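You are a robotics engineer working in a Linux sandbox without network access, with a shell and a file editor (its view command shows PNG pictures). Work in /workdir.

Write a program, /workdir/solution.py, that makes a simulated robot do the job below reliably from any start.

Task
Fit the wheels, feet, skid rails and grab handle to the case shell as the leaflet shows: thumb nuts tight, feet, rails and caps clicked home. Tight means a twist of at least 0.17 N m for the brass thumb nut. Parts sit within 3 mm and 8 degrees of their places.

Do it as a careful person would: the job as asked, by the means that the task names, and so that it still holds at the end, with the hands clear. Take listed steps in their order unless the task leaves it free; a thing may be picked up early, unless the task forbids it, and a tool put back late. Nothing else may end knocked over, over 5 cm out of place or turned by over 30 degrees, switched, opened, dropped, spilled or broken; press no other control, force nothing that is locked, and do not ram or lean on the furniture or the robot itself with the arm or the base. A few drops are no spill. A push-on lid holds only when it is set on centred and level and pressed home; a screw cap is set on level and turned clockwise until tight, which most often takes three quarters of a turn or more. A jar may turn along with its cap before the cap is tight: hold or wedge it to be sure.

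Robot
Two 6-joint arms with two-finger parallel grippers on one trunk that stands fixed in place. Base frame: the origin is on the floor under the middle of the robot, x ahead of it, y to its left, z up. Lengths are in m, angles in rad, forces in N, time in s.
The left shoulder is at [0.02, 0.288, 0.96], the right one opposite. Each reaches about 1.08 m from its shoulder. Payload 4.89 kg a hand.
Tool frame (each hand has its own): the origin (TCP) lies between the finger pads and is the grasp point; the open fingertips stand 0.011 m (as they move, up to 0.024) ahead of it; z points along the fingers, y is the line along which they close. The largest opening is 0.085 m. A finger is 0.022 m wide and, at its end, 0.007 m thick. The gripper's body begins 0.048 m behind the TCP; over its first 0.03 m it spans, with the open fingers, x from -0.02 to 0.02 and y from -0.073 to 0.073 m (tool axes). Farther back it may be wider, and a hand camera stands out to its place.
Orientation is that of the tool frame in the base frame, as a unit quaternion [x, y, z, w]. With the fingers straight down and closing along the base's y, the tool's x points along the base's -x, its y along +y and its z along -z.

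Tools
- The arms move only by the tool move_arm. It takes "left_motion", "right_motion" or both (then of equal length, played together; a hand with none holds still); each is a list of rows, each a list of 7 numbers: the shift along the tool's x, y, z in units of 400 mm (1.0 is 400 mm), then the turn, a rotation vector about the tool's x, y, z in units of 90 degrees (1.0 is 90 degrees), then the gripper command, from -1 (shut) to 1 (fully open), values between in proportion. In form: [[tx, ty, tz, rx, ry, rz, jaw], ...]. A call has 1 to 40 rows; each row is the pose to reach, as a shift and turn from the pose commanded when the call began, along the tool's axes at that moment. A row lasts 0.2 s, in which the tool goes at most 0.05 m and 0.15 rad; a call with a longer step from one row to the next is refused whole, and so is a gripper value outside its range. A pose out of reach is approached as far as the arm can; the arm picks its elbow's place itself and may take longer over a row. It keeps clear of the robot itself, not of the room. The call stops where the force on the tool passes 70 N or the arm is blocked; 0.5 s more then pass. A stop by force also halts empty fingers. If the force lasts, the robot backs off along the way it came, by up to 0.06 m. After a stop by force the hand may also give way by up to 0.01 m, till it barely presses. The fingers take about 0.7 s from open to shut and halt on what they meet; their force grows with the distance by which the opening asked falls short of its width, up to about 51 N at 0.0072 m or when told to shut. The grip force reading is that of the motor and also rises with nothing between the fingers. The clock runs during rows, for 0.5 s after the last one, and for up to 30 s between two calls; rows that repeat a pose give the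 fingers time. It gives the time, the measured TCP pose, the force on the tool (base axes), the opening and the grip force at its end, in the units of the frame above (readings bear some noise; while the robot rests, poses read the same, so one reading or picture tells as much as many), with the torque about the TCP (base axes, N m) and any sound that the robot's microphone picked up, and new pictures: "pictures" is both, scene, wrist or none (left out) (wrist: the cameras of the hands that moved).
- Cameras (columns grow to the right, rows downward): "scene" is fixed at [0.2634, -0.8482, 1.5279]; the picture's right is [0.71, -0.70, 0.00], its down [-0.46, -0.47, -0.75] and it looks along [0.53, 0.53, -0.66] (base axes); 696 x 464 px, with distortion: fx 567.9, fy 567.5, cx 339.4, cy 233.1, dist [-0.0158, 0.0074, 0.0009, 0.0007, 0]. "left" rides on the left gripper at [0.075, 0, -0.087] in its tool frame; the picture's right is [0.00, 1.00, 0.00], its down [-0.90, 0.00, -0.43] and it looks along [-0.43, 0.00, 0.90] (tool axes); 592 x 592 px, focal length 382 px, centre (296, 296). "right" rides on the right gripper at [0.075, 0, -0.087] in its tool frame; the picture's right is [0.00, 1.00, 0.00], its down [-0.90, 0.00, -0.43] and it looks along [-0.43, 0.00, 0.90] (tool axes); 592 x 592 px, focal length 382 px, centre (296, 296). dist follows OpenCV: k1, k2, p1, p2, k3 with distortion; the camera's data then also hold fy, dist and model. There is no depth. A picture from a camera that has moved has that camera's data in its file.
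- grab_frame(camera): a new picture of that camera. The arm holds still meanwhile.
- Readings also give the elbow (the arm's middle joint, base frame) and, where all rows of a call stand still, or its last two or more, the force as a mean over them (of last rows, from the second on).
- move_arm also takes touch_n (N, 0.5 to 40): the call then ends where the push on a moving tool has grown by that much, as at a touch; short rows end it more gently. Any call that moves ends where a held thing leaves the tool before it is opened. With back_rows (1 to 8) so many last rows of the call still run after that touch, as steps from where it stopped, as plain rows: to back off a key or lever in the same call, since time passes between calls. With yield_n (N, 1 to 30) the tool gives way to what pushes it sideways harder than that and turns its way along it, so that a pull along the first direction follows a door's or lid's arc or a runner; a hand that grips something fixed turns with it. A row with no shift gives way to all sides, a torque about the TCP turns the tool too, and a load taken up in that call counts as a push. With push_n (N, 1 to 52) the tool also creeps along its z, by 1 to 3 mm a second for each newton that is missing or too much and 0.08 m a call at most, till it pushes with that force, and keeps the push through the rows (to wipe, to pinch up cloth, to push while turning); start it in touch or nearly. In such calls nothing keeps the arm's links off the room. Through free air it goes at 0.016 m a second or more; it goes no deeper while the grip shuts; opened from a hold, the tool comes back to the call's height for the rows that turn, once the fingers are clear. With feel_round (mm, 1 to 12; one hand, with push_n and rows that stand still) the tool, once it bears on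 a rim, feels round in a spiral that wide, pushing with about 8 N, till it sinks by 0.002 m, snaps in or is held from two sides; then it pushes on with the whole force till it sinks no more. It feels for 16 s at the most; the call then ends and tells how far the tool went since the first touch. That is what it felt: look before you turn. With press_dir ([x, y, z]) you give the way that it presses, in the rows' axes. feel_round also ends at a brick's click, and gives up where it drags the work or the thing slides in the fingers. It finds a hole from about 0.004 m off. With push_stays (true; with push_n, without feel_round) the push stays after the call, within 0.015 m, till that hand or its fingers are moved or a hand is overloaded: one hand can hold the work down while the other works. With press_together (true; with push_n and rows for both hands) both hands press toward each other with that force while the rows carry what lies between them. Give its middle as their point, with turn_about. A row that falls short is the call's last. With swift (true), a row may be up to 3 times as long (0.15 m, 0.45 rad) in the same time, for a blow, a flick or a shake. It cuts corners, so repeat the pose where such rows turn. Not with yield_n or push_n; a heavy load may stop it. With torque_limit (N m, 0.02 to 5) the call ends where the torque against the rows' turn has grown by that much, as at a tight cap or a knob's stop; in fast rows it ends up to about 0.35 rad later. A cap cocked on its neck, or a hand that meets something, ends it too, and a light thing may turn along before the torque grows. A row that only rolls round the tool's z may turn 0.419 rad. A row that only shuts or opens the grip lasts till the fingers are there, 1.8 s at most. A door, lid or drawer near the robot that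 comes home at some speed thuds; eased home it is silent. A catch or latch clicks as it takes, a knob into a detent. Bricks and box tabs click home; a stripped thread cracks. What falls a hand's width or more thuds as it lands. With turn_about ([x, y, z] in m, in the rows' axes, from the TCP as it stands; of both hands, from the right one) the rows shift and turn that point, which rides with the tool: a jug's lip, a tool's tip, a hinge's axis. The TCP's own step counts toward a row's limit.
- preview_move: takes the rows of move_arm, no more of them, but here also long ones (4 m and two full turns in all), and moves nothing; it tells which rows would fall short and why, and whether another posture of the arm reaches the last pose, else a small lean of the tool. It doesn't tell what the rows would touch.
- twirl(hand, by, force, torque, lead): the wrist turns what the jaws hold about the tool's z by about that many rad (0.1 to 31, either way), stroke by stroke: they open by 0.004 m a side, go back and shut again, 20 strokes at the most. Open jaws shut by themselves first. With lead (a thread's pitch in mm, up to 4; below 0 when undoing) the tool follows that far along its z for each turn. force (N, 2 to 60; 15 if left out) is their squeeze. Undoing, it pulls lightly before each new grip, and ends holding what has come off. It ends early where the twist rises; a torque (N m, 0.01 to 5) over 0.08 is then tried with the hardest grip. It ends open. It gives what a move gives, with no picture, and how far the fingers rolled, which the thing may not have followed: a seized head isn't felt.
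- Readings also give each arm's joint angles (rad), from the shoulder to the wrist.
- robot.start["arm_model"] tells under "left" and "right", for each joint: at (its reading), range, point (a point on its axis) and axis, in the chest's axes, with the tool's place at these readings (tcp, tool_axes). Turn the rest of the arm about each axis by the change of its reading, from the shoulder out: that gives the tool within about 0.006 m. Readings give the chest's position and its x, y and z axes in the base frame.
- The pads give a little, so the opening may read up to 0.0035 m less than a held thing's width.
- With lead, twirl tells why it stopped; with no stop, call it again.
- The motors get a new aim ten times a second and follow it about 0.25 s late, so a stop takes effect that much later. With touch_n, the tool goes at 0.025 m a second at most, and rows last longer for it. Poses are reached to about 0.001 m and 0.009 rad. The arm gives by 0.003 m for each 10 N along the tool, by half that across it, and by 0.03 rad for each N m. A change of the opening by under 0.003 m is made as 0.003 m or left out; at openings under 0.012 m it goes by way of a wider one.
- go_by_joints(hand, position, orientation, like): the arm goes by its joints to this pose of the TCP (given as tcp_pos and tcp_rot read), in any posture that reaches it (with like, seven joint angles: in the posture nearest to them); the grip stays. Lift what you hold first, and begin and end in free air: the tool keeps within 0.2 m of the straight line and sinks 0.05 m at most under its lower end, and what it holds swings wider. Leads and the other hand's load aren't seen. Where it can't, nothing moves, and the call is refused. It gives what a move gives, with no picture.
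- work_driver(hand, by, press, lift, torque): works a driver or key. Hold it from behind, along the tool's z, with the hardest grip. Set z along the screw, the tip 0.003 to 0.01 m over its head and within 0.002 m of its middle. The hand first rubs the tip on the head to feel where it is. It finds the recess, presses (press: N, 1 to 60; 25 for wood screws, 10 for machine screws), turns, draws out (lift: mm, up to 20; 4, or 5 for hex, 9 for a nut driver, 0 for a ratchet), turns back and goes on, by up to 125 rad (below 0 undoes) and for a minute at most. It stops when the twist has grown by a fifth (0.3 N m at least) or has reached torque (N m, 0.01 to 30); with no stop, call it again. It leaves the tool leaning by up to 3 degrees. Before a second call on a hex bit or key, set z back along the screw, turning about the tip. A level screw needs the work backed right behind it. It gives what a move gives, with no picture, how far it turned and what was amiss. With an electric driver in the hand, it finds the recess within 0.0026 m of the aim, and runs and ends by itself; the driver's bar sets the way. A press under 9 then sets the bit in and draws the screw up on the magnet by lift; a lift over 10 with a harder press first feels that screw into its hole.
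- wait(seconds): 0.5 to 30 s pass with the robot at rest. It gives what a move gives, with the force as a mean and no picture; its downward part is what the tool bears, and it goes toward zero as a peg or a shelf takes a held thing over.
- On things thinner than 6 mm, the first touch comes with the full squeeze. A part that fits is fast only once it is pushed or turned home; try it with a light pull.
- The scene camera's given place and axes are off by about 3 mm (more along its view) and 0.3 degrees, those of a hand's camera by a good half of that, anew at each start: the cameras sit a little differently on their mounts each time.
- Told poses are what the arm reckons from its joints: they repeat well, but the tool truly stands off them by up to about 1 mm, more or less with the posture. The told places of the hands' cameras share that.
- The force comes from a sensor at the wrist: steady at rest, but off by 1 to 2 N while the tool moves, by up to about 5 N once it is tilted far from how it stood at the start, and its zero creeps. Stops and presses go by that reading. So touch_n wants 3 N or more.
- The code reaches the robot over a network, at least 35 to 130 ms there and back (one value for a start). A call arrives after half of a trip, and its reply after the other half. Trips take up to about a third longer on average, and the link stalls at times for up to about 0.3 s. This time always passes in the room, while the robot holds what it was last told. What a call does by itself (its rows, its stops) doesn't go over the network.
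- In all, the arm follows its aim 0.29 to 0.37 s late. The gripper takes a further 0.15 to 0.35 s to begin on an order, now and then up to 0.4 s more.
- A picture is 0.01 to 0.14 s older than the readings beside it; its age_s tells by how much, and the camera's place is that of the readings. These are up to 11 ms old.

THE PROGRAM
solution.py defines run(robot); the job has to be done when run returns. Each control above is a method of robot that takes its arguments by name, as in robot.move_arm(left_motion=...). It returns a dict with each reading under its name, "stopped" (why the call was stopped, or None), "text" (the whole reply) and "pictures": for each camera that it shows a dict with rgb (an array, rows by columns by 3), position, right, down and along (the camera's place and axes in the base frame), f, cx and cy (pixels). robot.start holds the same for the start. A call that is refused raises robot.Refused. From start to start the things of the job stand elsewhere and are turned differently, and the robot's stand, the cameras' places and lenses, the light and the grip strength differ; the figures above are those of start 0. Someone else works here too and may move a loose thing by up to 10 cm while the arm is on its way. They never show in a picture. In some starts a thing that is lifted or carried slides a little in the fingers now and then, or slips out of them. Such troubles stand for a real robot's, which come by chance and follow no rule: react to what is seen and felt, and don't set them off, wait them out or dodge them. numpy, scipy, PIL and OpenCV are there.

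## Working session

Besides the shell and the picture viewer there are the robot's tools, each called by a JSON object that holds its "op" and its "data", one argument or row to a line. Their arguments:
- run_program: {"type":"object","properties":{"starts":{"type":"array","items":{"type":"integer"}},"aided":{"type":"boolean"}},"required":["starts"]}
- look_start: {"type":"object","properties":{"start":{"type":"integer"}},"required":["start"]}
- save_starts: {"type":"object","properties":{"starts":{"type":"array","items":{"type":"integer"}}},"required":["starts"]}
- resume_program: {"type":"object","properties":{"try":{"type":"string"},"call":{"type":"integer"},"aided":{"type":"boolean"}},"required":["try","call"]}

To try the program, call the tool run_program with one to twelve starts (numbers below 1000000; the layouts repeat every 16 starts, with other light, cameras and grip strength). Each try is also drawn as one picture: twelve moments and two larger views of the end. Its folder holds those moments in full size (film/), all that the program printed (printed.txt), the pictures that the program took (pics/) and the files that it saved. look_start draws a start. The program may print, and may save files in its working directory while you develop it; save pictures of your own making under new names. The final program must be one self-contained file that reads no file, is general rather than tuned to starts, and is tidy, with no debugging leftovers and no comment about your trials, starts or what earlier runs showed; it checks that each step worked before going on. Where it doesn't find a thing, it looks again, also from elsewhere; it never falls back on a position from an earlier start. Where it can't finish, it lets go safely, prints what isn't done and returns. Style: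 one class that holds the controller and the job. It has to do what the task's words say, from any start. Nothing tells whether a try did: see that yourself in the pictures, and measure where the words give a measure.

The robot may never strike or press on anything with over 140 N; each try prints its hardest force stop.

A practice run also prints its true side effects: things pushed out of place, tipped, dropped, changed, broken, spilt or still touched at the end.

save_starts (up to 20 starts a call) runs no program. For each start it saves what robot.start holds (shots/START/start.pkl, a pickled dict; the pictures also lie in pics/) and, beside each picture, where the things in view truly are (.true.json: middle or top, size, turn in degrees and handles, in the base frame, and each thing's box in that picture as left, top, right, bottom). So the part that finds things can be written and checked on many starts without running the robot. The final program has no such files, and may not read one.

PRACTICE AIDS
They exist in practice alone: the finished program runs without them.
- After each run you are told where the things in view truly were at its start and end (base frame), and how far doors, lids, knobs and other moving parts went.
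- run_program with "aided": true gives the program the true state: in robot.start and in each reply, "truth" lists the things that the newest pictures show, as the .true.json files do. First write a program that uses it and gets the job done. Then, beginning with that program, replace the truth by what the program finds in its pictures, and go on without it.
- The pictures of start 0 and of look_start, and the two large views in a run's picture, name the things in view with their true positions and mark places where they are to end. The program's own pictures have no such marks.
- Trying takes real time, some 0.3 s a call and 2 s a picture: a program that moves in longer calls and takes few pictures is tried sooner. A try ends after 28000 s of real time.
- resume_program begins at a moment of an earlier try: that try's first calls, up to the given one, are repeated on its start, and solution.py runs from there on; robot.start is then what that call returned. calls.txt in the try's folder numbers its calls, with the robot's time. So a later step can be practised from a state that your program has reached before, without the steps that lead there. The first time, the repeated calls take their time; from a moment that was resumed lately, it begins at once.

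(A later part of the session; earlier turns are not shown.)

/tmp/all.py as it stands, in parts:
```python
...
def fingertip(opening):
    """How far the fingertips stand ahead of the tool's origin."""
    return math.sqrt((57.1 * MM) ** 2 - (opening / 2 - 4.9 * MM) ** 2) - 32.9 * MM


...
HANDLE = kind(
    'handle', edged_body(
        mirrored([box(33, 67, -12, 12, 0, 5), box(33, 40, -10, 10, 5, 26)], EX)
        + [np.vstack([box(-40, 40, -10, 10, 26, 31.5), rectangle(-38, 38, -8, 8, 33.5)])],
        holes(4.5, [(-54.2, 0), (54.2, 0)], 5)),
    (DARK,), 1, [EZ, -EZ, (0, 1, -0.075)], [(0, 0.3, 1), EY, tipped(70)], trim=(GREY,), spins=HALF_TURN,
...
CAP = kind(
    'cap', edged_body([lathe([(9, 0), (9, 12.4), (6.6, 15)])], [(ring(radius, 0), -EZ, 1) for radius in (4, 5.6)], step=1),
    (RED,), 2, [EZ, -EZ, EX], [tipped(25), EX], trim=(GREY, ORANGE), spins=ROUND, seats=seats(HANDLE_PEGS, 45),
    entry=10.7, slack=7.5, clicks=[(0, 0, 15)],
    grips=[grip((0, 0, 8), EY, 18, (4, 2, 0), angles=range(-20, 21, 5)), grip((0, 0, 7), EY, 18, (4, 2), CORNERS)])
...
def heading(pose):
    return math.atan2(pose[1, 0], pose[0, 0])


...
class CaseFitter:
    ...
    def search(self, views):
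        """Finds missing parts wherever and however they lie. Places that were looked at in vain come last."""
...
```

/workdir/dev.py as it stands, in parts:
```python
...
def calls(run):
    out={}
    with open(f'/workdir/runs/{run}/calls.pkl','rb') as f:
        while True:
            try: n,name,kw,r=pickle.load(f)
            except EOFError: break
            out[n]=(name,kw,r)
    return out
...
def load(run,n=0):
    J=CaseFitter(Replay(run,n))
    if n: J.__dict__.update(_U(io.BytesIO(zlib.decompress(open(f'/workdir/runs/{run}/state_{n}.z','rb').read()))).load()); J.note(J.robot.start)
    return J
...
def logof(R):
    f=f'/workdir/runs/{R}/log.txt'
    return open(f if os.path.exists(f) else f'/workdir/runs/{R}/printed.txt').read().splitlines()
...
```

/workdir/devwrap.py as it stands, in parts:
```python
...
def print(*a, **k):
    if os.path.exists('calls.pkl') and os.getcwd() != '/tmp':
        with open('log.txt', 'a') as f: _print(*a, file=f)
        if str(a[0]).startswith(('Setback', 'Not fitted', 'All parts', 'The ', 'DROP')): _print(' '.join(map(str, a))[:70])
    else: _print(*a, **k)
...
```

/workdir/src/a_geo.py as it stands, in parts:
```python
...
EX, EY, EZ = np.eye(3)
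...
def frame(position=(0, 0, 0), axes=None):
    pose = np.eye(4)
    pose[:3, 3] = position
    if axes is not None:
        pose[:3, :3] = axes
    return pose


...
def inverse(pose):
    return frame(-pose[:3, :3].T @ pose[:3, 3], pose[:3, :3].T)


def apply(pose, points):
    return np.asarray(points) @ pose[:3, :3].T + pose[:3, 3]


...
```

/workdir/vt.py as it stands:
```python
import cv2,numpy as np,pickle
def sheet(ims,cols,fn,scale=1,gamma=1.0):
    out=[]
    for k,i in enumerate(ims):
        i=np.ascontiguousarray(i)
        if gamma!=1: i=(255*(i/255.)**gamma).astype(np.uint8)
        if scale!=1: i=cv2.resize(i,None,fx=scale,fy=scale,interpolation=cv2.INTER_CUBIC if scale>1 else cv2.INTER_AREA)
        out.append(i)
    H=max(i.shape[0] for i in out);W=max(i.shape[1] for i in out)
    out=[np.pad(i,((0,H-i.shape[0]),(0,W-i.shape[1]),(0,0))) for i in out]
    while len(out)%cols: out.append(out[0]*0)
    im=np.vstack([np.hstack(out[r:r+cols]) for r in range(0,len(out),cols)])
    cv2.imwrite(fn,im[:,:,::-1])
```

```bash
cd /workdir; cat dev.py; sed -n '/DROP keeper/,$p' runs/035_start64/log.txt | head -60 | cut -c1-170
```

```text
import os; os.environ['OPENBLAS_NUM_THREADS']='1'
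import glob,pickle,time,json,sys
sys.path.insert(0,'/workdir')
from vt import sheet
_src=''.join(open(f).read() for f in sorted(glob.glob('/workdir/src/*.py')))
open('/tmp/all.py','w').write(_src)
exec(compile(_src,'/tmp/all.py','exec'))
np.set_printoptions(precision=3,suppress=True,linewidth=160)
PAL=np.array([(255,0,255),(120,160,255),(0,0,0),(128,128,128),(255,255,255),(0,150,150),(255,0,0),(255,128,0),(255,255,0),(160,110,60)],np.uint8)
def overlay(view,items,scale=2,crop=True,gamma=0.7,others=(),pad=25):
    W=[project(view,apply(p,b.points[visible_edges(view,b,p,others)])) for b,p in items]
    W=np.vstack(W+[np.zeros((0,2))])
    lo,hi=np.array([0,0]),np.array([592,592])
    if crop and len(W): lo=np.maximum(W.min(0)-pad,0).astype(int);hi=np.minimum(W.max(0)+pad,592).astype(int)
    im=(255*(view.rgb[lo[1]:hi[1],lo[0]:hi[0]]/255.)**gamma).astype(np.uint8)
    im=cv2.resize(im,None,fx=scale,fy=scale,interpolation=cv2.INTER_CUBIC)
    for w in W:
        p=((w-lo+.5)*scale-.5).round().astype(int)
        if 0<=p[0]<im.shape[1] and 0<=p[1]<im.shape[0]: im[p[1]:p[1]+(scale>1.5)+1,p[0]:p[0]+(scale>1.5)+1]=(0,255,0)
    return im
def rawview(c,opening=0.085,gain=None):
    cam=camera_pose(c); a=math.asin(0.43)
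    mount=frame(CAMERA,np.array([[0,1,0],[-math.cos(a),0,-math.sin(a)],[-math.sin(a),0,math.cos(a)]]).T)
    v=Record(pose=cam,f=c['f'],centre=np.array([c['cx']-.5,c['cy']-.5]),rgb=c['rgb'],image=GAMMA[c['rgb']],tool=cam@inverse(mount),gripper=gripper_body(round(opening/MM)))
    v.labels=colour_labels(v.rgb,np.ones(3) if gain is None else gain); v.labels[grown(silhouette(v,v.gripper,v.tool),4)>0]=0
    return v
exec(open('/workdir/devwrap.py').read())
@lru_cache(None)
def calls(run):
    out={}
    with open(f'/workdir/runs/{run}/calls.pkl','rb') as f:
        while True:
            try: n,name,kw,r=pickle.load(f)
            except EOFError: break
            out[n]=(name,kw,r)
    return out
@lru_cache(None)
def _picmap(run):
    c=calls(run); m={}
    for h in HANDS:
        ns=[n for n in sorted(c) if c[n][0]!='start' and h in c[n][2]['pictures']]
        fs=sorted(glob.glob(f'/workdir/runs/{run}/pics/*_{h}.png'),key=lambda f:int(os.path.basename(f).split('_')[0]))
        m.update({(n,h):f for n,f in zip(ns[::-1],fs[::-1])})
    return m
def picfile(run,n,h): return _picmap(run)[n,h]
def pic(run,n,h): return np.ascontiguousarray(cv2.imread(picfile(run,n,h))[:,:,::-1])
class Replay:
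    class Refused(Exception): pass
    class End(BaseException): pass
    def __init__(s,run,first=0):
        s.run=run; s.c=calls(run); s.n=first; s.start=s.c[first][2] if first in s.c else s.c[0][2]; s.t=0
    def __getattr__(s,name):
        def call(**kw):
            s.n+=1
            if s.n not in s.c: raise s.End()
            nm,_,r=s.c[s.n]; assert nm==name,(s.n,nm,name); r=dict(r); s.t=r.get('time',0)
            r['pictures']={h:dict(p,rgb=pic(s.run,s.n,h)) for h,p in r['pictures'].items()}
            return r
        return call
def load(run,n=0):
    J=CaseFitter(Replay(run,n))
    if n: J.__dict__.update(_U(io.BytesIO(zlib.decompress(open(f'/workdir/runs/{run}/state_{n}.z','rb').read()))).load()); J.note(J.robot.start)
    return J
def viewof(J,run,n):
    r=calls(run)[n][2]; h=list(r['pictures'])[0]; keep=J.robot
    J.robot=Replay(run,n-1); J.move=lambda *a,**k: J.note(J.robot.move_arm()); v=J.look(h); del J.move; J.robot=keep
    return v
def fits(run):
    out=[]
    with open(f'/workdir/runs/{run}/fits.pkl','rb') as f:
        while True:
            try: out.append(pickle.load(f))
            except EOFError: return out
def hmap(J):
    im=np.clip((J.heights()-TABLE)*1800+40*J.table,0,255).astype(np.uint8); return np.dstack([im]*3)[::-1,::-1]
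os.chdir('/tmp')
_sheet=sheet
def sheet(ims,cols,fn='v/a.png',*a,**k): _sheet(ims,cols,'/workdir/'+fn,*a,**k)
def fitsheet(run,lo=0,hi=10**9,cols=4,scale=1.0,tags=None,crop=0):
    by={}
    for n,tag,name,h,W,pose,start,cam in fits(run):
        if lo<=n<=hi and (tags is None or tag in tags): by.setdefault((n,h),[]).append((tag,name,W))
    ims=[]
    for (n,h),L in by.items():
        try: im=pic(run,n,h)
        except KeyError: continue
        im=(255*(im/255.)**0.7).astype(np.uint8); lo_=np.zeros(2)
        if crop:
            c=L[-1][2].mean(0); lo_=np.clip(c-crop/2,0,592-crop).astype(int); im=im[lo_[1]:lo_[1]+crop,lo_[0]:lo_[0]+crop]
        im=cv2.resize(im,None,fx=scale,fy=scale,interpolation=cv2.INTER_CUBIC if scale>1 else cv2.INTER_AREA)
        for k,(tag,name,W) in enumerate(L):
            for p in ((W-lo_+.5)*scale-.5).round().astype(int):
                if 0<=p[0]<im.shape[1] and 0<=p[1]<im.shape[0]: im[p[1],p[0]]=[(0,255,0),(255,0,255),(255,255,0)][k%3]
        cv2.putText(im,f"{n} "+','.join(f'{t} {m}' for t,m,_ in L)[:50],(3,14),0,0.45,(255,0,0),1)
        ims.append(im)
    sheet(ims,cols)
def picsheet(run,ns,cols=4,scale=1.0,gamma=0.7):
    ims=[]
    for n in ns:
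        for h in calls(run)[n][2]['pictures']:
            im=pic(run,n,h).copy(); cv2.putText(im,f'{n} {h}',(3,20),0,0.7,(255,0,0),2); ims.append(im)
    sheet(ims,cols,scale=scale,gamma=gamma)
SORTS=_SORTS
def stateat(R,n):
    ns=sorted(int(f.split('_')[-1][:-2]) for f in glob.glob(f'/workdir/runs/{R}/state_*.z'))
    return load(R,min([k for k in ns if k>=n]+[ns[-1]]))
import re
def piccalls(R,n,k): return [m for m in sorted(calls(R)) if m<=n and calls(R)[m][0]!='start' and calls(R)[m][2]['pictures']][-k:]
def statebefore(R,n):
    ns=sorted(int(f.split('_')[-1][:-2]) for f in glob.glob(f'/workdir/runs/{R}/state_*.z'))
    return load(R,max([k for k in ns if k<=n]+[ns[0]]))
def logof(R):
    f=f'/workdir/runs/{R}/log.txt'
    return open(f if os.path.exists(f) else f'/workdir/runs/{R}/printed.txt').read().splitlines()
def surveyviews(R,n):
    J=statebefore(R,n); J.held=None
    return J,[viewof(J,R,m) for m in piccalls(R,n,10)]
DROP keeper [0.87 0.03 0.87]
Setback: dropped on purpose
[134 475s] shell fits [(np.float64(0.93), array([ 0.3, -0.2])), (np.float64(0.93), array([ 0.3, -0.2])), (np.float64(0.28), array([ 92.8, 106.2])), (np.float64(0.21), arr
[134 475s] missing [('keeper', 1)]
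[137 493s] identify keeper [0.88 0.04 0.76] => 0.75/0.68 [ 0.51 -0.01  0.86] | 0.55/0.39[ 0.1 -0.   1. ] 0.50/0.39[0. 0. 1.]
[137 493s] identified keeper e0.75 c0.68 [0. 0. 0.] [0. 0. 0.] 
    shell        0.93 up  1.00 [ 752.8 -146.6  785.5] -105.2
    housing      0.89 up  1.00 [ 744.3 -284.7  799.3] 74.8
    housing      0.92 up  1.00 [815.3 -23.2 799.3] -105.2
    wheel        0.83 up  0.00 [ 744.3 -284.7  813.5] 164.8
    wheel        0.84 up  0.00 [815.3 -23.2 813.5] -15.2
    wheel rack   0.00 up  1.00 [ 949.1 -471.7  746. ] 81.5
    keeper rack  0.00 up  1.00 [952.4 106.1 748.5] 80.3
    rail         0.82 up  1.00 [773.8 354.3 747.9] 52.2
    foot         0.92 up -0.06 [ 749.5 -462.5  754.1] -80.1
    thumb nut    0.92 up  1.00 [ 861.1 -569.7  746. ] 0.0
    thumb nut    0.92 up  1.00 [ 684.9 -567.5  746. ] -0.1
    cap          0.89 up  1.00 [ 815.3 -414.6  747.5] -1.5
    foot         0.96 up -0.06 [ 908.8 -697.9  754.1] -151.3
    rail         0.85 up  1.00 [990.5 239.8 747.8] 80.8
    handle       0.82 up  1.00 [ 667.1 -395.2  756.8] 82.7
    thumb nut    0.92 up  1.00 [ 828.9 -490.5  746. ] 0.6
    keeper       0.81 up  1.00 [945.2  61.9 759.4] 79.9
    cap          0.91 up  1.00 [ 776.4 -623.6  747.5] 151.2
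    thumb nut    0.94 up  1.00 [ 696.2 -687.5  746. ] -30.2
    keeper       0.75 up  0.86 [881.7  33.9 751.4] 68.3
[137 493s] ===== survey
[137 493s] shift keeper left 1.85 from [0. 0. 1.] to [0. 0. 1.] tilt 15.0
[139 529s] seen keeper e0.83 c0.97 [-0.09  1.23  0.  ] [-0.   -0.   -0.01] 
[140 532s] near keeper e0.64 c0.93 [ 0.3  -0.18  0.  ] [-0.   -0.   -0.03] 
[141 534s] down to grasp None 0.237
[142 536s] gripped keeper e0.81 c0.86 [-0.09  0.26  0.45] [-0.05 -0.19  0.22] open 40.0
[143 542s] in hand keeper e0.86 c0.92 [-0.15 -0.23  1.  ] [ 0.2   0.4  -0.09] open 40.0
[145 545s] set down keeper [0.73 0.24 0.74] [0. 0. 1.] 4.124 4.15
[150 561s] identify keeper [0.73 0.24 0.74] => 0.81/0.81 [ 0. -0.  1.] | 0.73/0.51[ 0.3  0.  -1. ] 0.73/0.51[-0.3  0.   1. ]
[150 561s] identified keeper e0.81 c0.81 [0. 0. 0.] [0. 0. 0.] 
Setback: no way to bring the keeper to its seat
[164 641s] shell fits [(np.float64(0.92), array([0.2, 0.1])), (np.float64(0.92), array([0.2, 0.1])), (np.float64(0.28), array([ 79.5, 113.9])), (np.float64(0.2), array([ 
[164 641s] missing []
    shell        0.92 up  1.00 [ 753.  -146.5  785.5] -105.2
    housing      0.89 up  1.00 [ 744.4 -284.5  799.3] 74.8
    housing      0.92 up  1.00 [815.4 -23.  799.3] -105.2
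    wheel        0.83 up  0.00 [ 744.4 -284.5  813.5] 164.8
    wheel        0.84 up  0.00 [815.4 -23.  813.5] -15.2
    wheel rack   0.00 up  1.00 [ 949.3 -471.2  746. ] 82.2
    keeper rack  0.00 up  1.00 [953.  105.8 748.5] 80.5
    rail         0.82 up  1.00 [773.7 354.6 747.9] 52.9
    foot         0.90 up -0.06 [ 749.4 -462.5  754.1] -80.2
    thumb nut    0.91 up  1.00 [ 860.9 -569.7  746. ] 0.0
    thumb nut    0.90 up  1.00 [ 684.6 -567.3  746. ] -0.1
    cap          0.91 up  1.00 [ 815.1 -414.6  747.5] -1.3
    foot         0.96 up -0.06 [ 908.6 -697.5  754.1] -151.1
    rail         0.85 up  1.00 [991.4 240.3 747.8] 80.8
    handle       0.81 up  1.00 [ 667.  -395.2  756.8] 82.6
    thumb nut    0.92 up  1.00 [ 828.5 -490.   746. ] 0.6
    cap          0.92 up  1.00 [ 776.1 -623.3  747.5] 151.2
    thumb nut    0.92 up  1.00 [ 695.8 -687.5  746. ] -30.2
    keeper       0.74 up  0.86 [881.4  33.5 751.4] 68.3
    keeper       0.84 up  1.00 [727.9 241.1 742.4] 90.7
[164 641s] ===== survey
```

```bash
cd /workdir; sed -n '/DROP keeper/,$p' runs/035_start83/log.txt | head -70 | cut -c1-170; ls runs/035_start83/*.z | head -20
```

```text
DROP keeper [0.82 0.08 0.87]
Setback: dropped on purpose
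[134 524s] shell fits [(np.float64(0.89), array([-0.4,  0.4])), (np.float64(0.89), array([-0.4,  0.4])), (np.float64(0.28), array([ 83.2, 112.9])), (np.float64(0.2), arra
[134 524s] missing [('keeper', 1)]
[137 543s] identify keeper [0.87 0.06 0.75] => 0.78/0.69 [0. 0. 1.] | 0.68/0.37[-0.3 -0.  -1. ] 0.68/0.37[ 0.3 -0.   1. ]
[137 543s] identified keeper e0.78 c0.69 [0. 0. 0.] [0. 0. 0.] 
    shell        0.89 up  1.00 [ 731.7 -112.6  785.6] -98.2
    housing      0.88 up  1.00 [778.6  17.6 799.3] 81.8
    housing      0.90 up  1.00 [ 740.  -250.7  799.3] 81.8
    wheel        0.83 up -0.00 [ 740.  -250.7  813.5] 171.8
    wheel        0.71 up -0.00 [778.6  17.6 813.5] -8.2
    wheel rack   0.00 up  1.00 [ 875. -393.  746.] 90.0
    keeper rack  0.00 up  1.00 [894.  173.  748.5] 90.0
    foot         0.91 up -0.06 [ 976.6 -199.1  754.1] -106.3
    thumb nut    0.89 up  1.00 [ 719.2 -545.3  746. ] -0.6
    keeper       0.80 up  1.00 [893.6 128.  759.4] 89.4
    cap          0.91 up  1.00 [ 653.7 -313.7  747.5] 0.0
    cap          0.92 up  1.00 [ 754.2 -324.2  747.5] -1.3
    thumb nut    0.88 up  1.00 [ 652.9 -373.   746. ] -0.2
    thumb nut    0.91 up  1.00 [ 783.1 -564.8  746. ] -1.2
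    rail         0.87 up  1.00 [734.2 349.  747.9] 32.7
    foot         0.87 up -0.06 [1031.  -540.6  754.1] -52.3
    thumb nut    0.89 up  1.00 [ 710.6 -343.   746. ] -0.3
    rail         0.90 up  1.00 [950.8 336.8 747.9] 63.7
    handle       0.82 up  1.00 [ 753.1 -440.3  756.8] 135.3
    keeper       0.78 up  1.00 [826.2  67.3 742.4] 82.5
[137 543s] ===== survey
[137 543s] plan keeper left 0.101 lean 0.0
[138 567s] seen keeper e0.75 c0.88 [-1.56 -0.33 -0.  ] [0.   0.   0.12] 
[139 572s] near keeper e0.80 c0.95 [ 1.04  0.41 -0.  ] [-0.    0.   -0.02] 
[140 574s] down to grasp None 0.533
[141 576s] gripped keeper e0.87 c0.85 [ 1.31  0.43 -0.35] [-0.07 -0.46 -0.16] open 40.0
[142 579s] in hand keeper e0.89 c0.82 [0.16 0.39 0.27] [-0.03  0.01  0.11] open 40.0
[142 579s] shell shell e0.91 c1.00 [ 0.35 -0.19  0.  ] [ 0.    0.   -0.04] 
[144 584s] in hand keeper e0.88 c0.82 [-0.14 -0.37 -0.01] [-0.1   0.26 -0.17] open 40.0
[144 584s] shell shell e0.90 c1.00 [-0.18 -0.08  0.  ] [ 0.    0.   -0.02] 
[146 587s] off [-0.29  0.11 14.81]
[147 588s] down keeper None [ 0.61 -0.48  4.01]
[150 593s] shell shell e0.91 c0.99 [-0.02 -0.05 -0.  ] [-0.    0.   -0.03] 
[150 593s] fitted keeper e0.92 c0.84 [ 0.49 -0.28 -0.59] [ 0.08 -0.3   0.34] 
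[150 593s] ===== keeper
Setback: no way to bring the keeper to its seat
[163 664s] shell fits [(np.float64(0.92), array([-0.1,  0.2])), (np.float64(0.92), array([-0.1,  0.2])), (np.float64(0.24), array([  48.9, -127.3])), (np.float64(0.23), a
[163 664s] missing []
    shell        0.92 up  1.00 [ 732.1 -112.8  785.5] -98.2
    housing      0.88 up  1.00 [779.   17.3 799.3] 81.8
    housing      0.90 up  1.00 [ 740.3 -250.9  799.3] 81.8
    wheel        0.83 up  0.00 [ 740.3 -250.9  813.5] 171.8
    wheel        0.71 up  0.00 [779.   17.3 813.5] -8.2
    keeper       0.80 up -1.00 [779.   17.3 821. ] -98.2
    wheel rack   0.00 up  1.00 [ 875.2 -393.2  746. ] 88.4
    keeper rack  0.00 up  1.00 [894.  173.  748.5] 90.0
    foot         0.92 up -0.06 [ 976.3 -198.8  754.1] -106.4
    thumb nut    0.91 up  1.00 [ 719.1 -545.1  746. ] -0.6
    cap          0.91 up  1.00 [ 654.  -313.7  747.5] 0.1
    cap          0.88 up  1.00 [ 754.3 -323.9  747.5] -1.7
    thumb nut    0.89 up  1.00 [ 653.4 -373.2  746. ] -0.2
    thumb nut    0.92 up  1.00 [ 783.  -564.8  746. ] -1.1
    rail         0.86 up  1.00 [734.  348.3 747.9] 32.7
    foot         0.87 up -0.06 [1031.  -540.8  754.1] -52.5
    thumb nut    0.89 up  1.00 [ 710.9 -343.2  746. ] -0.2
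    rail         0.91 up  1.00 [950.6 337.  747.9] 63.7
    handle       0.81 up  1.00 [ 753.1 -440.3  756.8] 135.2
    keeper       0.78 up  1.00 [827.1  67.3 742.4] 82.3
[163 664s] ===== survey
Setback: no way to bring the keeper to its seat
[175 733s] shell fits [(np.float64(0.89), array([0. , 0.1])), (np.float64(0.89), array([0. , 0.1])), (np.float64(0.36), array([ 20.2, 147.6])), (np.float64(0.18), array([
[175 733s] missing []
    shell        0.89 up  1.00 [ 732.1 -112.7  785.5] -98.0
    housing      0.88 up  1.00 [778.6  17.5 799.3] 82.0
runs/035_start83/state_113.z
runs/035_start83/state_12.z
runs/035_start83/state_137.z
runs/035_start83/state_150.z
runs/035_start83/state_163.z
runs/035_start83/state_175.z
runs/035_start83/state_187.z
runs/035_start83/state_199.z
runs/035_start83/state_211.z
runs/035_start83/state_223.z
runs/035_start83/state_235.z
runs/035_start83/state_247.z
runs/035_start83/state_25.z
runs/035_start83/state_259.z
runs/035_start83/state_271.z
runs/035_start83/state_283.z
runs/035_start83/state_295.z
runs/035_start83/state_307.z
runs/035_start83/state_319.z
runs/035_start83/state_331.z
```

```bash
cd /workdir; cat > q.py <<'E'
from dev import *
R='035_start68'
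J=load(R,610); c=calls(R)
S=J.shell.pose; print(S[:3,3],math.degrees(heading(S)))
for p in J.fitted: 
    if p.sort in (CAP,HANDLE): print(p.sort.name,p.seat[:3,3]*1000)
for n in list(range(579,600))+list(range(625,634)):
    nm,kw,r=c[n]; h='right' if 'right_motion' in kw else 'left'
    T=frame(r[h+'_tcp_pos'],Rotation.from_quat(r[h+'_tcp_rot']).as_matrix()); L=inverse(S)@T
    print(n,h,'tip',(apply(L,EZ*fingertip(0))*1000).round(1),'x',L[:3,0].round(3),'z',L[:3,2].round(3),'F',(np.array(r[h+'_wrist_force'])@S[:3,:3]).round(1),'T',(np.array(r[h+'_ft_torque'])@S[:3,:3]).round(2), (np.array(kw[h+'_motion'][-1][:3])*400).round(2), r[h+'_opening'])
E
python q.py; cat t8.py
```

```text
[ 0.73 -0.07  0.74] -88.24855337412468
handle [  0.  -68.1  40. ]
cap [-54.2 -68.1  45. ]
579 right tip [-62.6 -72.6  78.4] x [-0.87 -0.47 -0.17] z [ 0.15  0.08 -0.98] F [-1.2  0.3  0. ] T [-0.05 -0.2  -0.03] [ 3.65  7.88 31.89] 0.0
580 right tip [-62.8 -72.4  61.9] x [-0.87 -0.47 -0.17] z [ 0.15  0.08 -0.98] F [-0.6  0.6  0.2] T [-0.07 -0.13 -0.04] [ 4.34 -0.02 22.7 ] 0.0
581 right tip [-63.1 -72.3  61.6] x [-0.87 -0.47 -0.17] z [ 0.15  0.08 -0.98] F [-0.3  0.3  5.1] T [-0.13 -0.14 -0.06] [0.36 0.   2.47] 0.0
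582 right tip [-63.7 -72.3  61.1] x [-0.87 -0.47 -0.17] z [ 0.15  0.09 -0.98] F [-0.9 -1.   9.3] T [-0.07 -0.04 -0.04] [ 0.36 -0.04  2.48] 0.0
583 right tip [-64.5 -72.5  60.8] x [-0.87 -0.47 -0.17] z [ 0.15  0.09 -0.98] F [-1.5 -2.  13.2] T [-0.17 -0.05 -0.05] [ 0.47 -0.14  2.46] 0.0
584 right tip [-64.9 -72.7  60.3] x [-0.87 -0.47 -0.17] z [ 0.15  0.09 -0.98] F [-2.4 -1.7 16.8] T [-0.17 -0.07 -0.05] [ 0.56 -0.2   2.44] 0.0
585 right tip [-64.8 -72.7  60.2] x [-0.87 -0.47 -0.18] z [ 0.15  0.09 -0.98] F [-1.3 -2.3 21.7] T [-0.15 -0.1  -0.05] [ 0.63 -0.14  2.43] 0.0
586 right tip [-64.7 -72.6  60.2] x [-0.87 -0.47 -0.18] z [ 0.15  0.09 -0.98] F [-0.7 -3.2 25.5] T [-0.19 -0.18 -0.07] [ 0.57 -0.24  2.44] 0.0
587 right tip [-64.8 -72.6  60. ] x [-0.87 -0.47 -0.18] z [ 0.15  0.1  -0.98] F [ 0.2 -2.4 31.3] T [-0.11 -0.26 -0.07] [ 0.57 -0.35  2.44] 0.0
588 right tip [-64.7 -72.6  59.9] x [-0.87 -0.46 -0.18] z [ 0.16  0.1  -0.98] F [ 0.9 -3.2 35.6] T [-0.11 -0.31 -0.09] [ 0.46 -0.34  2.45] 0.0
589 right tip [-64.6 -72.5  59.8] x [-0.87 -0.46 -0.19] z [ 0.16  0.1  -0.98] F [ 2.  -4.9 41.5] T [-0.1  -0.36 -0.11] [ 0.45 -0.44  2.46] 0.0
590 right tip [-64.5 -72.5  59.8] x [-0.87 -0.46 -0.19] z [ 0.16  0.1  -0.98] F [ 0.7 -3.  44.6] T [-0.05 -0.34 -0.08] [ 0.44 -0.63  2.45] 0.0
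591 right tip [-64.5 -72.5  59.7] x [-0.87 -0.46 -0.19] z [ 0.16  0.1  -0.98] F [ 1.4 -4.5 50.4] T [-0.07 -0.41 -0.11] [ 0.46 -0.43  2.45] 0.0
592 right tip [-64.5 -72.4  59.8] x [-0.87 -0.46 -0.19] z [ 0.16  0.11 -0.98] F [ 2.1 -3.2 53.8] T [-0.07 -0.44 -0.11] [ 0.4  -0.59  2.07] 0.0
593 right tip [-64.5 -72.3  59.8] x [-0.87 -0.46 -0.19] z [ 0.16  0.11 -0.98] F [ 2.3 -4.4 56.4] T [ 0.01 -0.51 -0.11] [ 0.15 -0.5   1.43] 0.0
594 right tip [-61.7 -75.   75.4] x [-0.86 -0.47 -0.17] z [ 0.15  0.08 -0.98] F [-0.1  0.7 -1.4] T [-0.08 -0.07 -0.04] [ -8.65   0.98 -44.15] 0.0
595 right tip [-62.5 -72.3  77.9] x [-0.87 -0.46 -0.17] z [ 0.15  0.08 -0.98] F [-0.3  1.1 -0.6] T [-0.13 -0.08 -0.03] [-0.54  2.55 -2.83] 0.0
596 right tip [-63.1 -73.   61.8] x [-0.87 -0.47 -0.17] z [ 0.15  0.08 -0.98] F [ 0.3 -0.2  1.1] T [0.04 0.01 0.01] [ 4.45 -0.24 22.18] 0.0
597 right tip [-63.2 -72.8  61.6] x [-0.87 -0.47 -0.17] z [ 0.15  0.08 -0.98] F [ 0.4 -0.5  4.2] T [ 0.02 -0.02  0.  ] [ 0.44 -0.14  2.46] 0.0
598 right tip [-63.7 -72.8  60.9] x [-0.87 -0.47 -0.18] z [ 0.15  0.09 -0.98] F [-0.2 -1.9  9.7] T [-0.06 -0.06 -0.03] [ 0.45 -0.18  2.46] 0.0
599 right tip [-64.6 -73.5  60.4] x [-0.87 -0.47 -0.18] z [ 0.15  0.09 -0.98] F [-2.1 -0.7 13.3] T [-0.03 -0.12 -0.02] [ 0.57 -0.28  2.44] 0.0
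625 right tip [ 54.  -68.5  79.9] x [-1.    0.03 -0.  ] z [ 0.    0.01 -1.  ] F [-0.1  0.3  0. ] T [-0.05 -0.05  0.  ] [-3.39 -0.28 33.26] 0.0
626 right tip [ 53.9 -67.9  62.5] x [-1.    0.03 -0.  ] z [ 0. -0. -1.] F [-0.9  1.   0. ] T [-0.13 -0.15  0.02] [ 0.02  0.54 22.91] 0.0
627 right tip [ 53.8 -67.6  62.4] x [-1.    0.03 -0.  ] z [ 0. -0. -1.] F [-0.7 -0.1  5.7] T [-0.14 -0.19  0.02] [0.08 0.07 2.5 ] 0.0
628 right tip [ 53.7 -67.5  62.3] x [-1.    0.03 -0.  ] z [ 0. -0. -1.] F [-0.  -1.5 10.5] T [-0.21 -0.18  0.02] [ 0.07 -0.04  2.5 ] 0.0
629 right tip [ 53.7 -67.5  62.1] x [-1.    0.03 -0.  ] z [ 0. -0. -1.] F [ 0.5 -2.7 14.7] T [-0.24 -0.18  0.02] [-0.   -0.18  2.5 ] 0.0
630 right tip [ 53.8 -67.6  62. ] x [-1.    0.03  0.  ] z [ 0.  0. -1.] F [-0.3 -1.  20.4] T [-0.22 -0.08  0.01] [-0.06 -0.3   2.5 ] 0.0
631 right tip [ 53.7 -67.3  62.1] x [-1.    0.03 -0.  ] z [ 0.  0. -1.] F [ 1.1 -2.3 24.8] T [-0.26 -0.22  0.01] [ 0.02 -0.14  2.5 ] 0.0
632 right tip [ 53.8 -67.5  61.1] x [-1.    0.03  0.  ] z [ 0.  0. -1.] F [-0.3 -3.2 27.3] T [-0.36 -0.23  0.01] [-0.13 -0.27  2.5 ] 0.0
633 right tip [ 54.1 -68.8  92.6] x [-1.    0.03 -0.  ] z [ 0. -0. -1.] F [-0.4  0.6 -1. ] T [-0.1  -0.07 -0.02] [  0.     0.13 -45.  ] 0.0
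"""offline fuzz of the planning chain: t8.py seed count [sort names]"""
from idt import *
from multiprocessing import Pool
def show(p): return f'{p.part.sort.name[:4]} {p.hand[0]} w{p.pinch.width*1000:.0f}{"R" if p.pinch.least<4*MM else ""} {p.target[2,:3].round(1)}'.replace('-0. ','0').replace('0. ','0').replace('  ',' ')
RUNS=[f'024_start{k}' for k in (48,51,54,55)]+[f'028_start{k}' for k in (56,57,58,60,62,63)]
def states(R): return sorted(int(f.split('_')[-1][:-2]) for f in glob.glob(f'/workdir/runs/{R}/state_*.z'))
def setup(seed,names):
    rng=np.random.default_rng(seed); R=RUNS[rng.integers(len(RUNS))]
    sort=SORTS[names[rng.integers(len(names))]]
    for n in rng.permutation(states(R)):
        J=load(R,int(n)); J.used_spots=[]
        if next((s for s in STEPS if J.undone(s)),None) is sort and any(p.sort is sort for p in J.loose) and (sort is HOUSING or J.shell_in_reach()): break
    else: return None
    J.dev=J.dev_fit=lambda *a:None
    parts=[p for p in J.loose if p.sort is sort]; part=parts[rng.integers(len(parts))]
    ground=J.heights([part]); ri=rng.integers(len(sort.rests)); shell=J.shell.pose[:2,3]
    for _ in range(500):
        spot=part.pose[:2,3]+rng.normal(size=2)*0.045
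        if rng.random()<0.4: spot+=(shell-spot)*rng.random()
        pose=shifted(spin(rng.uniform(0,6.3))@sort.rests[ri],(*spot,0)); f=footprint(sort.body,pose)>0
        g=ground[f]
        if J.table[f].all() and np.ptp(g)<0.001: break
    else: return None
    pose[2,3]+=g.max()-TABLE; part.pose=pose
    return J,R,n,part,ri,g.max()-TABLE
def one(a):
    seed,names=a; s=setup(seed,names)
    if s is None: return None
    J,R,n,part,ri,level=s; sort=part.sort; t=time.time(); mid=apply(part.pose,sort.body.middle)
    out=f'{seed} {R[-2:]}/{n} {sort.name} up{sort.rests[ri][2,:3].round(1)} at {mid[:2].round(2)} lv{level*1000:.0f} d{stretch(nearest_hand(mid),mid):.2f}: '; ok=False
    for _ in range(8):
        p=J.plan_seating(part,part.pose)
        if np.isfinite(p.cost): ok=True; break
        for f in (J.staging_plans,J.clearing_plans):
            p=next((p for p in f(part) if np.isfinite(p.cost)),None)
            if p: break
        if not p: out+='STUCK '; break
        out+=f.__name__[0]+':'+show(p)+' | '
        so=p.part.sort; res=nearest_rest(so,p.target); up=max((p.target@s for s in so.spins),key=lambda q:q[2,:3]@res[2,:3])
        q=turned(up,swing(up[:3,:3]@res[2,:3],EZ),apply(up,so.body.middle)); q[2,3]-=apply(q,so.body.vertices)[:,2].min()-TABLE
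        p.part.pose=q; J.used_spots.append(q[:2,3])
    return ok,_,out+f'{time.time()-t:.0f}s',sort.name,ri
if __name__=='__main__':
    names=[x.replace('_',' ') for x in sys.argv[3:]] or [s.name for s in STEPS]; tally={}
    with Pool(2) as p:
        for r in p.imap_unordered(one,[(int(sys.argv[1])+k,names) for k in range(int(sys.argv[2]))]):
            if r is None: continue
            tally.setdefault(r[3:],[]).append(r[1] if r[0] else 'X')
            if not r[0] or r[1]>3 or os.environ.get('ALL'): print('ok  ' if r[0] else 'FAIL',r[2][:230],flush=True)
    for k in sorted(tally): print(k,''.join(map(str,tally[k])))
```

```bash
cd /workdir; cat > q.py <<'E'
from dev import *
import collections
rows=collections.defaultdict(list)
for d in sorted(glob.glob('/workdir/runs/02[489]_*')+glob.glob('/workdir/runs/03[45]_*')):
    R=os.path.basename(d); L=logof(R); c=calls(R); last=None; clickf=None
    for l in L:
        m=re.match(r'\[(\d+) \d+s\]\s+press \[(.*?)\] \[(.*?)\] (\w+)',l)
        if m:
            f=float(m[2].split()[2]); n=int(m[1])
            if m[4]=='False': clickf=f
            last=n
        m=re.match(r'\[(\d+) \d+s\] pressed (\w+) (\w+) (\S+)',l)
        if m:
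            nm,kw,r=c[last]; h='right' if 'right_motion' in kw else 'left'
            z=Rotation.from_quat(r[h+'_tcp_rot']).as_matrix()[2,2]
            rows[m[2],round(math.degrees(math.acos(min(-z,1)))/10)*10].append(f"{clickf:.0f}{'' if m[3]=='True' else 'X'+R[-2:]}/{float(m[4]):.1f}")
for k in sorted(rows): print(k,len(rows[k]),' '.join(rows[k]))
E
python q.py
```

```text
('cap', 0) 75 19/1.5 21/1.3 20/0.1 15/0.3 15/1.0 10/1.4 12/1.1 21/1.1 11/1.6 20/1.3 12/0.4 17/1.1 17/0.8 22/1.0 20/0.6 15/0.9 8/1.3 16/1.1 13/0.9 22/0.8 10/1.0 20/0.9 12/1.5 20/1.4 14/0.8 12/0.7 14/0.6 15/0.7 19/1.0 25/1.1 20/0.8 10/1.2 21/1.0 15/0.9 18/0.9 21/0.8 15/1.2 21/1.2 24/-0.1 10/1.1 26/2.0 12/1.9 10/1.1 20/1.1 24/0.5 15/0.9 22/0.7 23/0.8 8/1.1 12/1.2 9/2.1 21/1.2 23/0.7 16/0.8 20/0.6 26/0.7 14/0.2 18/1.0 15/1.4 10/1.7 12/1.6 18/1.4 15/0.6 15/0.7 25/1.1 20/1.2 14/1.1 10/1.2 21/1.0 18/0.9 24/0.6 24/0.8 15/0.9 13/1.0 20/0.9
('cap', 10) 2 56X68/1.4 57X68/1.1
('foot', 0) 79 28/0.5 15/0.4 21/-0.1 34/-0.6 32/-1.2 26/-0.7 23/0.3 23/0.0 29/-0.1 21/0.7 30/0.4 26/0.4 16/-0.6 27/0.5 18/-0.1 22/-0.2 25/-0.3 19/-0.4 30/-1.1 21/0.1 22/0.5 18/0.0 23/0.2 22/0.0 15/0.1 18/0.5 26/0.0 21/-0.4 24/-0.3 14/-0.2 22/-0.5 20/0.4 15/0.2 15/0.0 15/-0.1 14/0.3 15/-0.2 30/-0.3 13/0.0 23/0.2 21/0.0 30/0.1 17/-0.7 19/0.7 22/-0.3 23/0.0 27/-0.2 22/-0.3 23/-0.4 24/0.0 21/-0.1 28/0.0 18/-1.0 26/0.2 23/-0.6 15/-0.1 21/-0.1 25/-0.2 29/0.2 25/-0.2 18/-0.1 13/0.7 21/0.4 19/0.4 29/0.0 23/-0.4 20/-0.7 18/0.2 15/0.2 22/0.1 24/-0.4 24/-0.1 26/0.0 24/-0.1 21/0.2 13/-0.3 21/-0.2 25/-0.2 22/-0.8
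('rail', 0) 77 8/0.3 24/0.6 28/0.1 18/1.0 14/-0.4 21/0.8 20/0.9 10/0.8 9/1.2 20/0.8 22/0.7 14/0.2 16/0.3 14/0.2 22/0.8 21/0.3 16/0.5 24/0.7 13/0.8 14/0.5 14/0.3 12/0.6 24/0.2 13/0.4 26/0.4 14/0.2 21/0.3 22/-0.3 10/-0.1 22/-0.1 17/0.1 19/0.4 12/0.2 13/0.7 20/0.2 15/0.4 15/0.4 22/-0.1 21/-0.1 19/0.4 17/0.4 13/0.1 19/0.0 21/-0.1 24/0.4 13/0.3 26/0.2 21/0.0 20/0.1 14/-0.6 18/-0.6 23/-0.3 12/-0.3 24/0.1 24/0.1 19/0.5 20/0.7 20/-0.4 9/-0.4 17/-0.1 14/0.8 12/0.6 26/0.3 18/0.1 10/-0.2 22/0.1 17/0.0 22/-0.3 20/-0.2 21/-0.2 24/0.5 21/0.1 20/0.0 26/0.0 24/0.1 22/-0.5 10/-0.5
```

```bash
cd /workdir; cat > q.py <<'E'
from dev import *
for d in sorted(glob.glob('/workdir/runs/02[3489]_*')+glob.glob('/workdir/runs/03[45]_*')):
    R=os.path.basename(d)
    if not os.path.exists(d+'/log.txt'): continue
    L=logof(R); c=calls(R); g=None
    for l in L:
        m=re.match(r'\[(\d+) \d+s\] gripped ([a-z ]+?) (e|not)',l)
        if m: g=int(m[1]),m[2]
        m=re.match(r'\s+\[(\d+)\] move_arm: .*left the tool',l)
        if m and g:
            n=int(m[1]); kw,r=c[n][1:]; h='right' if 'right_motion' in kw else 'left'
            a=np.array(c[g[0]][2][h+'_tcp_pos']); b=np.array(r[h+'_tcp_pos'])
            print(R,g[1],'calls after grip',n-g[0],'level %.0f up %.0f'%(np.linalg.norm((b-a)[:2])*1000,(b-a)[2]*1000),re.search(r'row \d+',l)[0],'of',len(kw[h+'_motion']))
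E
python q.py; python -c "import mujoco" ; python -c "import pybullet"; cat idt.py | head -30; nproc
```

```text
023_start36 housing calls after grip 1 level 1 up 128 row 5 of 28
023_start36 foot calls after grip 1 level 46 up 131 row 8 of 31
023_start37 thumb nut calls after grip 1 level 101 up 90 row 8 of 22
023_start39 housing calls after grip 1 level 127 up 127 row 10 of 23
023_start39 housing calls after grip 2 level 133 up 89 row 6 of 16
024_start48 thumb nut calls after grip 7 level 298 up 99 row 8 of 9
024_start48 foot calls after grip 1 level 59 up 131 row 11 of 31
024_start49 rail calls after grip 1 level 168 up 171 row 20 of 20
024_start49 rail calls after grip 1 level 367 up 126 row 17 of 21
024_start49 rail calls after grip 78 level 3 up 108 row 16 of 21
024_start50 thumb nut calls after grip 1 level 280 up 132 row 14 of 22
024_start50 thumb nut calls after grip 2 level 1 up 10 row 9 of 9
024_start52 thumb nut calls after grip 1 level 0 up 119 row 5 of 14
024_start52 thumb nut calls after grip 1 level 421 up 132 row 18 of 21
024_start53 housing calls after grip 1 level 0 up 106 row 5 of 19
024_start53 thumb nut calls after grip 1 level 9 up 132 row 7 of 17
024_start54 thumb nut calls after grip 1 level 136 up 134 row 12 of 17
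024_start54 cap calls after grip 1 level 40 up 136 row 8 of 19
024_start54 cap calls after grip 1 level 130 up 115 row 9 of 17
028_start60 housing calls after grip 1 level 27 up 132 row 7 of 16
028_start60 thumb nut calls after grip 1 level 465 up 133 row 19 of 24
028_start60 thumb nut calls after grip 1 level 1 up 107 row 6 of 28
029_start69 thumb nut calls after grip 1 level 117 up 134 row 11 of 17
029_start69 thumb nut calls after grip 1 level 65 up 121 row 10 of 18
029_start69 thumb nut calls after grip 1 level 26 up 127 row 8 of 18
029_start69 foot calls after grip 1 level 18 up 165 row 9 of 32
034_start73 thumb nut calls after grip 1 level 1 up 99 row 4 of 29
034_start76 thumb nut calls after grip 1 level 1 up 125 row 5 of 19
034_start76 thumb nut calls after grip 1 level 23 up 129 row 7 of 19
034_start79 wheel calls after grip 1 level 0 up 105 row 5 of 23
034_start79 thumb nut calls after grip 1 level 0 up 125 row 5 of 19
035_start72 thumb nut calls after grip 15 level 653 up 90 row 5 of 12
from dev import *
def event(R,n):
    l=next(l for l in logof(R) if l.startswith(f'[{n} ') and '] identify ' in l)
    m=re.search(r'identify ([a-z ]+) \[([^\]]*)\]',l); sort=SORTS[m[1]]; point=np.array(m[2].split(),float)
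    J=stateat(R,n); J.held=None
    if not R.startswith('023') or True:
        J.loose=[p for p in J.loose if not(p.sort is sort and np.linalg.norm((apply(p.pose,sort.body.middle)-point)[:2])<0.012+sort.body.radius/2)]
    if int(R[:3])<=23:
        for p in J.loose+J.fitted:
            if p.sort is KEEPER:
                p.pose=p.pose@frame(EZ*0.0024)
                if hasattr(p,'seat'): p.seat=p.seat@frame(EZ*0.0024)
    V=[viewof(J,R,m) for m in piccalls(R,n,3)]
    return J,V,sort,point
def run_events(evs,cols=6,scale=1.0,quiet=True):
    ims=[]
    for R,n in evs:
        J,V,sort,point=event(R,n)
        J.dev=lambda *a: print(R[-2:],n,re.sub(' +',' ',' '.join(map(str,a)))[9:150]) if a[0]=='identify' or not quiet else None
        J.dev_fit=lambda *a:None
        t=time.time(); J.recognise(J.unexplained(V,sort),sort,point); t=time.time()-t
        for v in V:
            im=overlay(v,[(sort.body,J.last_fit[2])],scale=1,others=J.last_fit[3]); f=230/max(im.shape[:2])
            im=overlay(v,[(sort.body,J.last_fit[2])],scale=f,others=J.last_fit[3])
            cv2.putText(im,f'{R[-2:]} {n} {t:.0f}s',(2,12),0,0.45,(255,0,0),1); ims.append(im)
    sheet(ims,cols)
if __name__=='__main__':
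    run_events([(sys.argv[1]+'_start'+a.split('/')[0],int(a.split('/')[1])) for a in sys.argv[2:]])
2Traceback (most recent call last):
  File "<string>", line 1, in <module>
    import pybullet
ModuleNotFoundError: No module named 'pybullet'
```

```bash
cd /tmp; python -c "import mujoco; print(mujoco.__version__)"; python --version; free -g | head -2
```

```text
3.10.0
Python 3.13.15
               total        used        free      shared  buff/cache   available
Mem:               3           0           3           0           0           3
```

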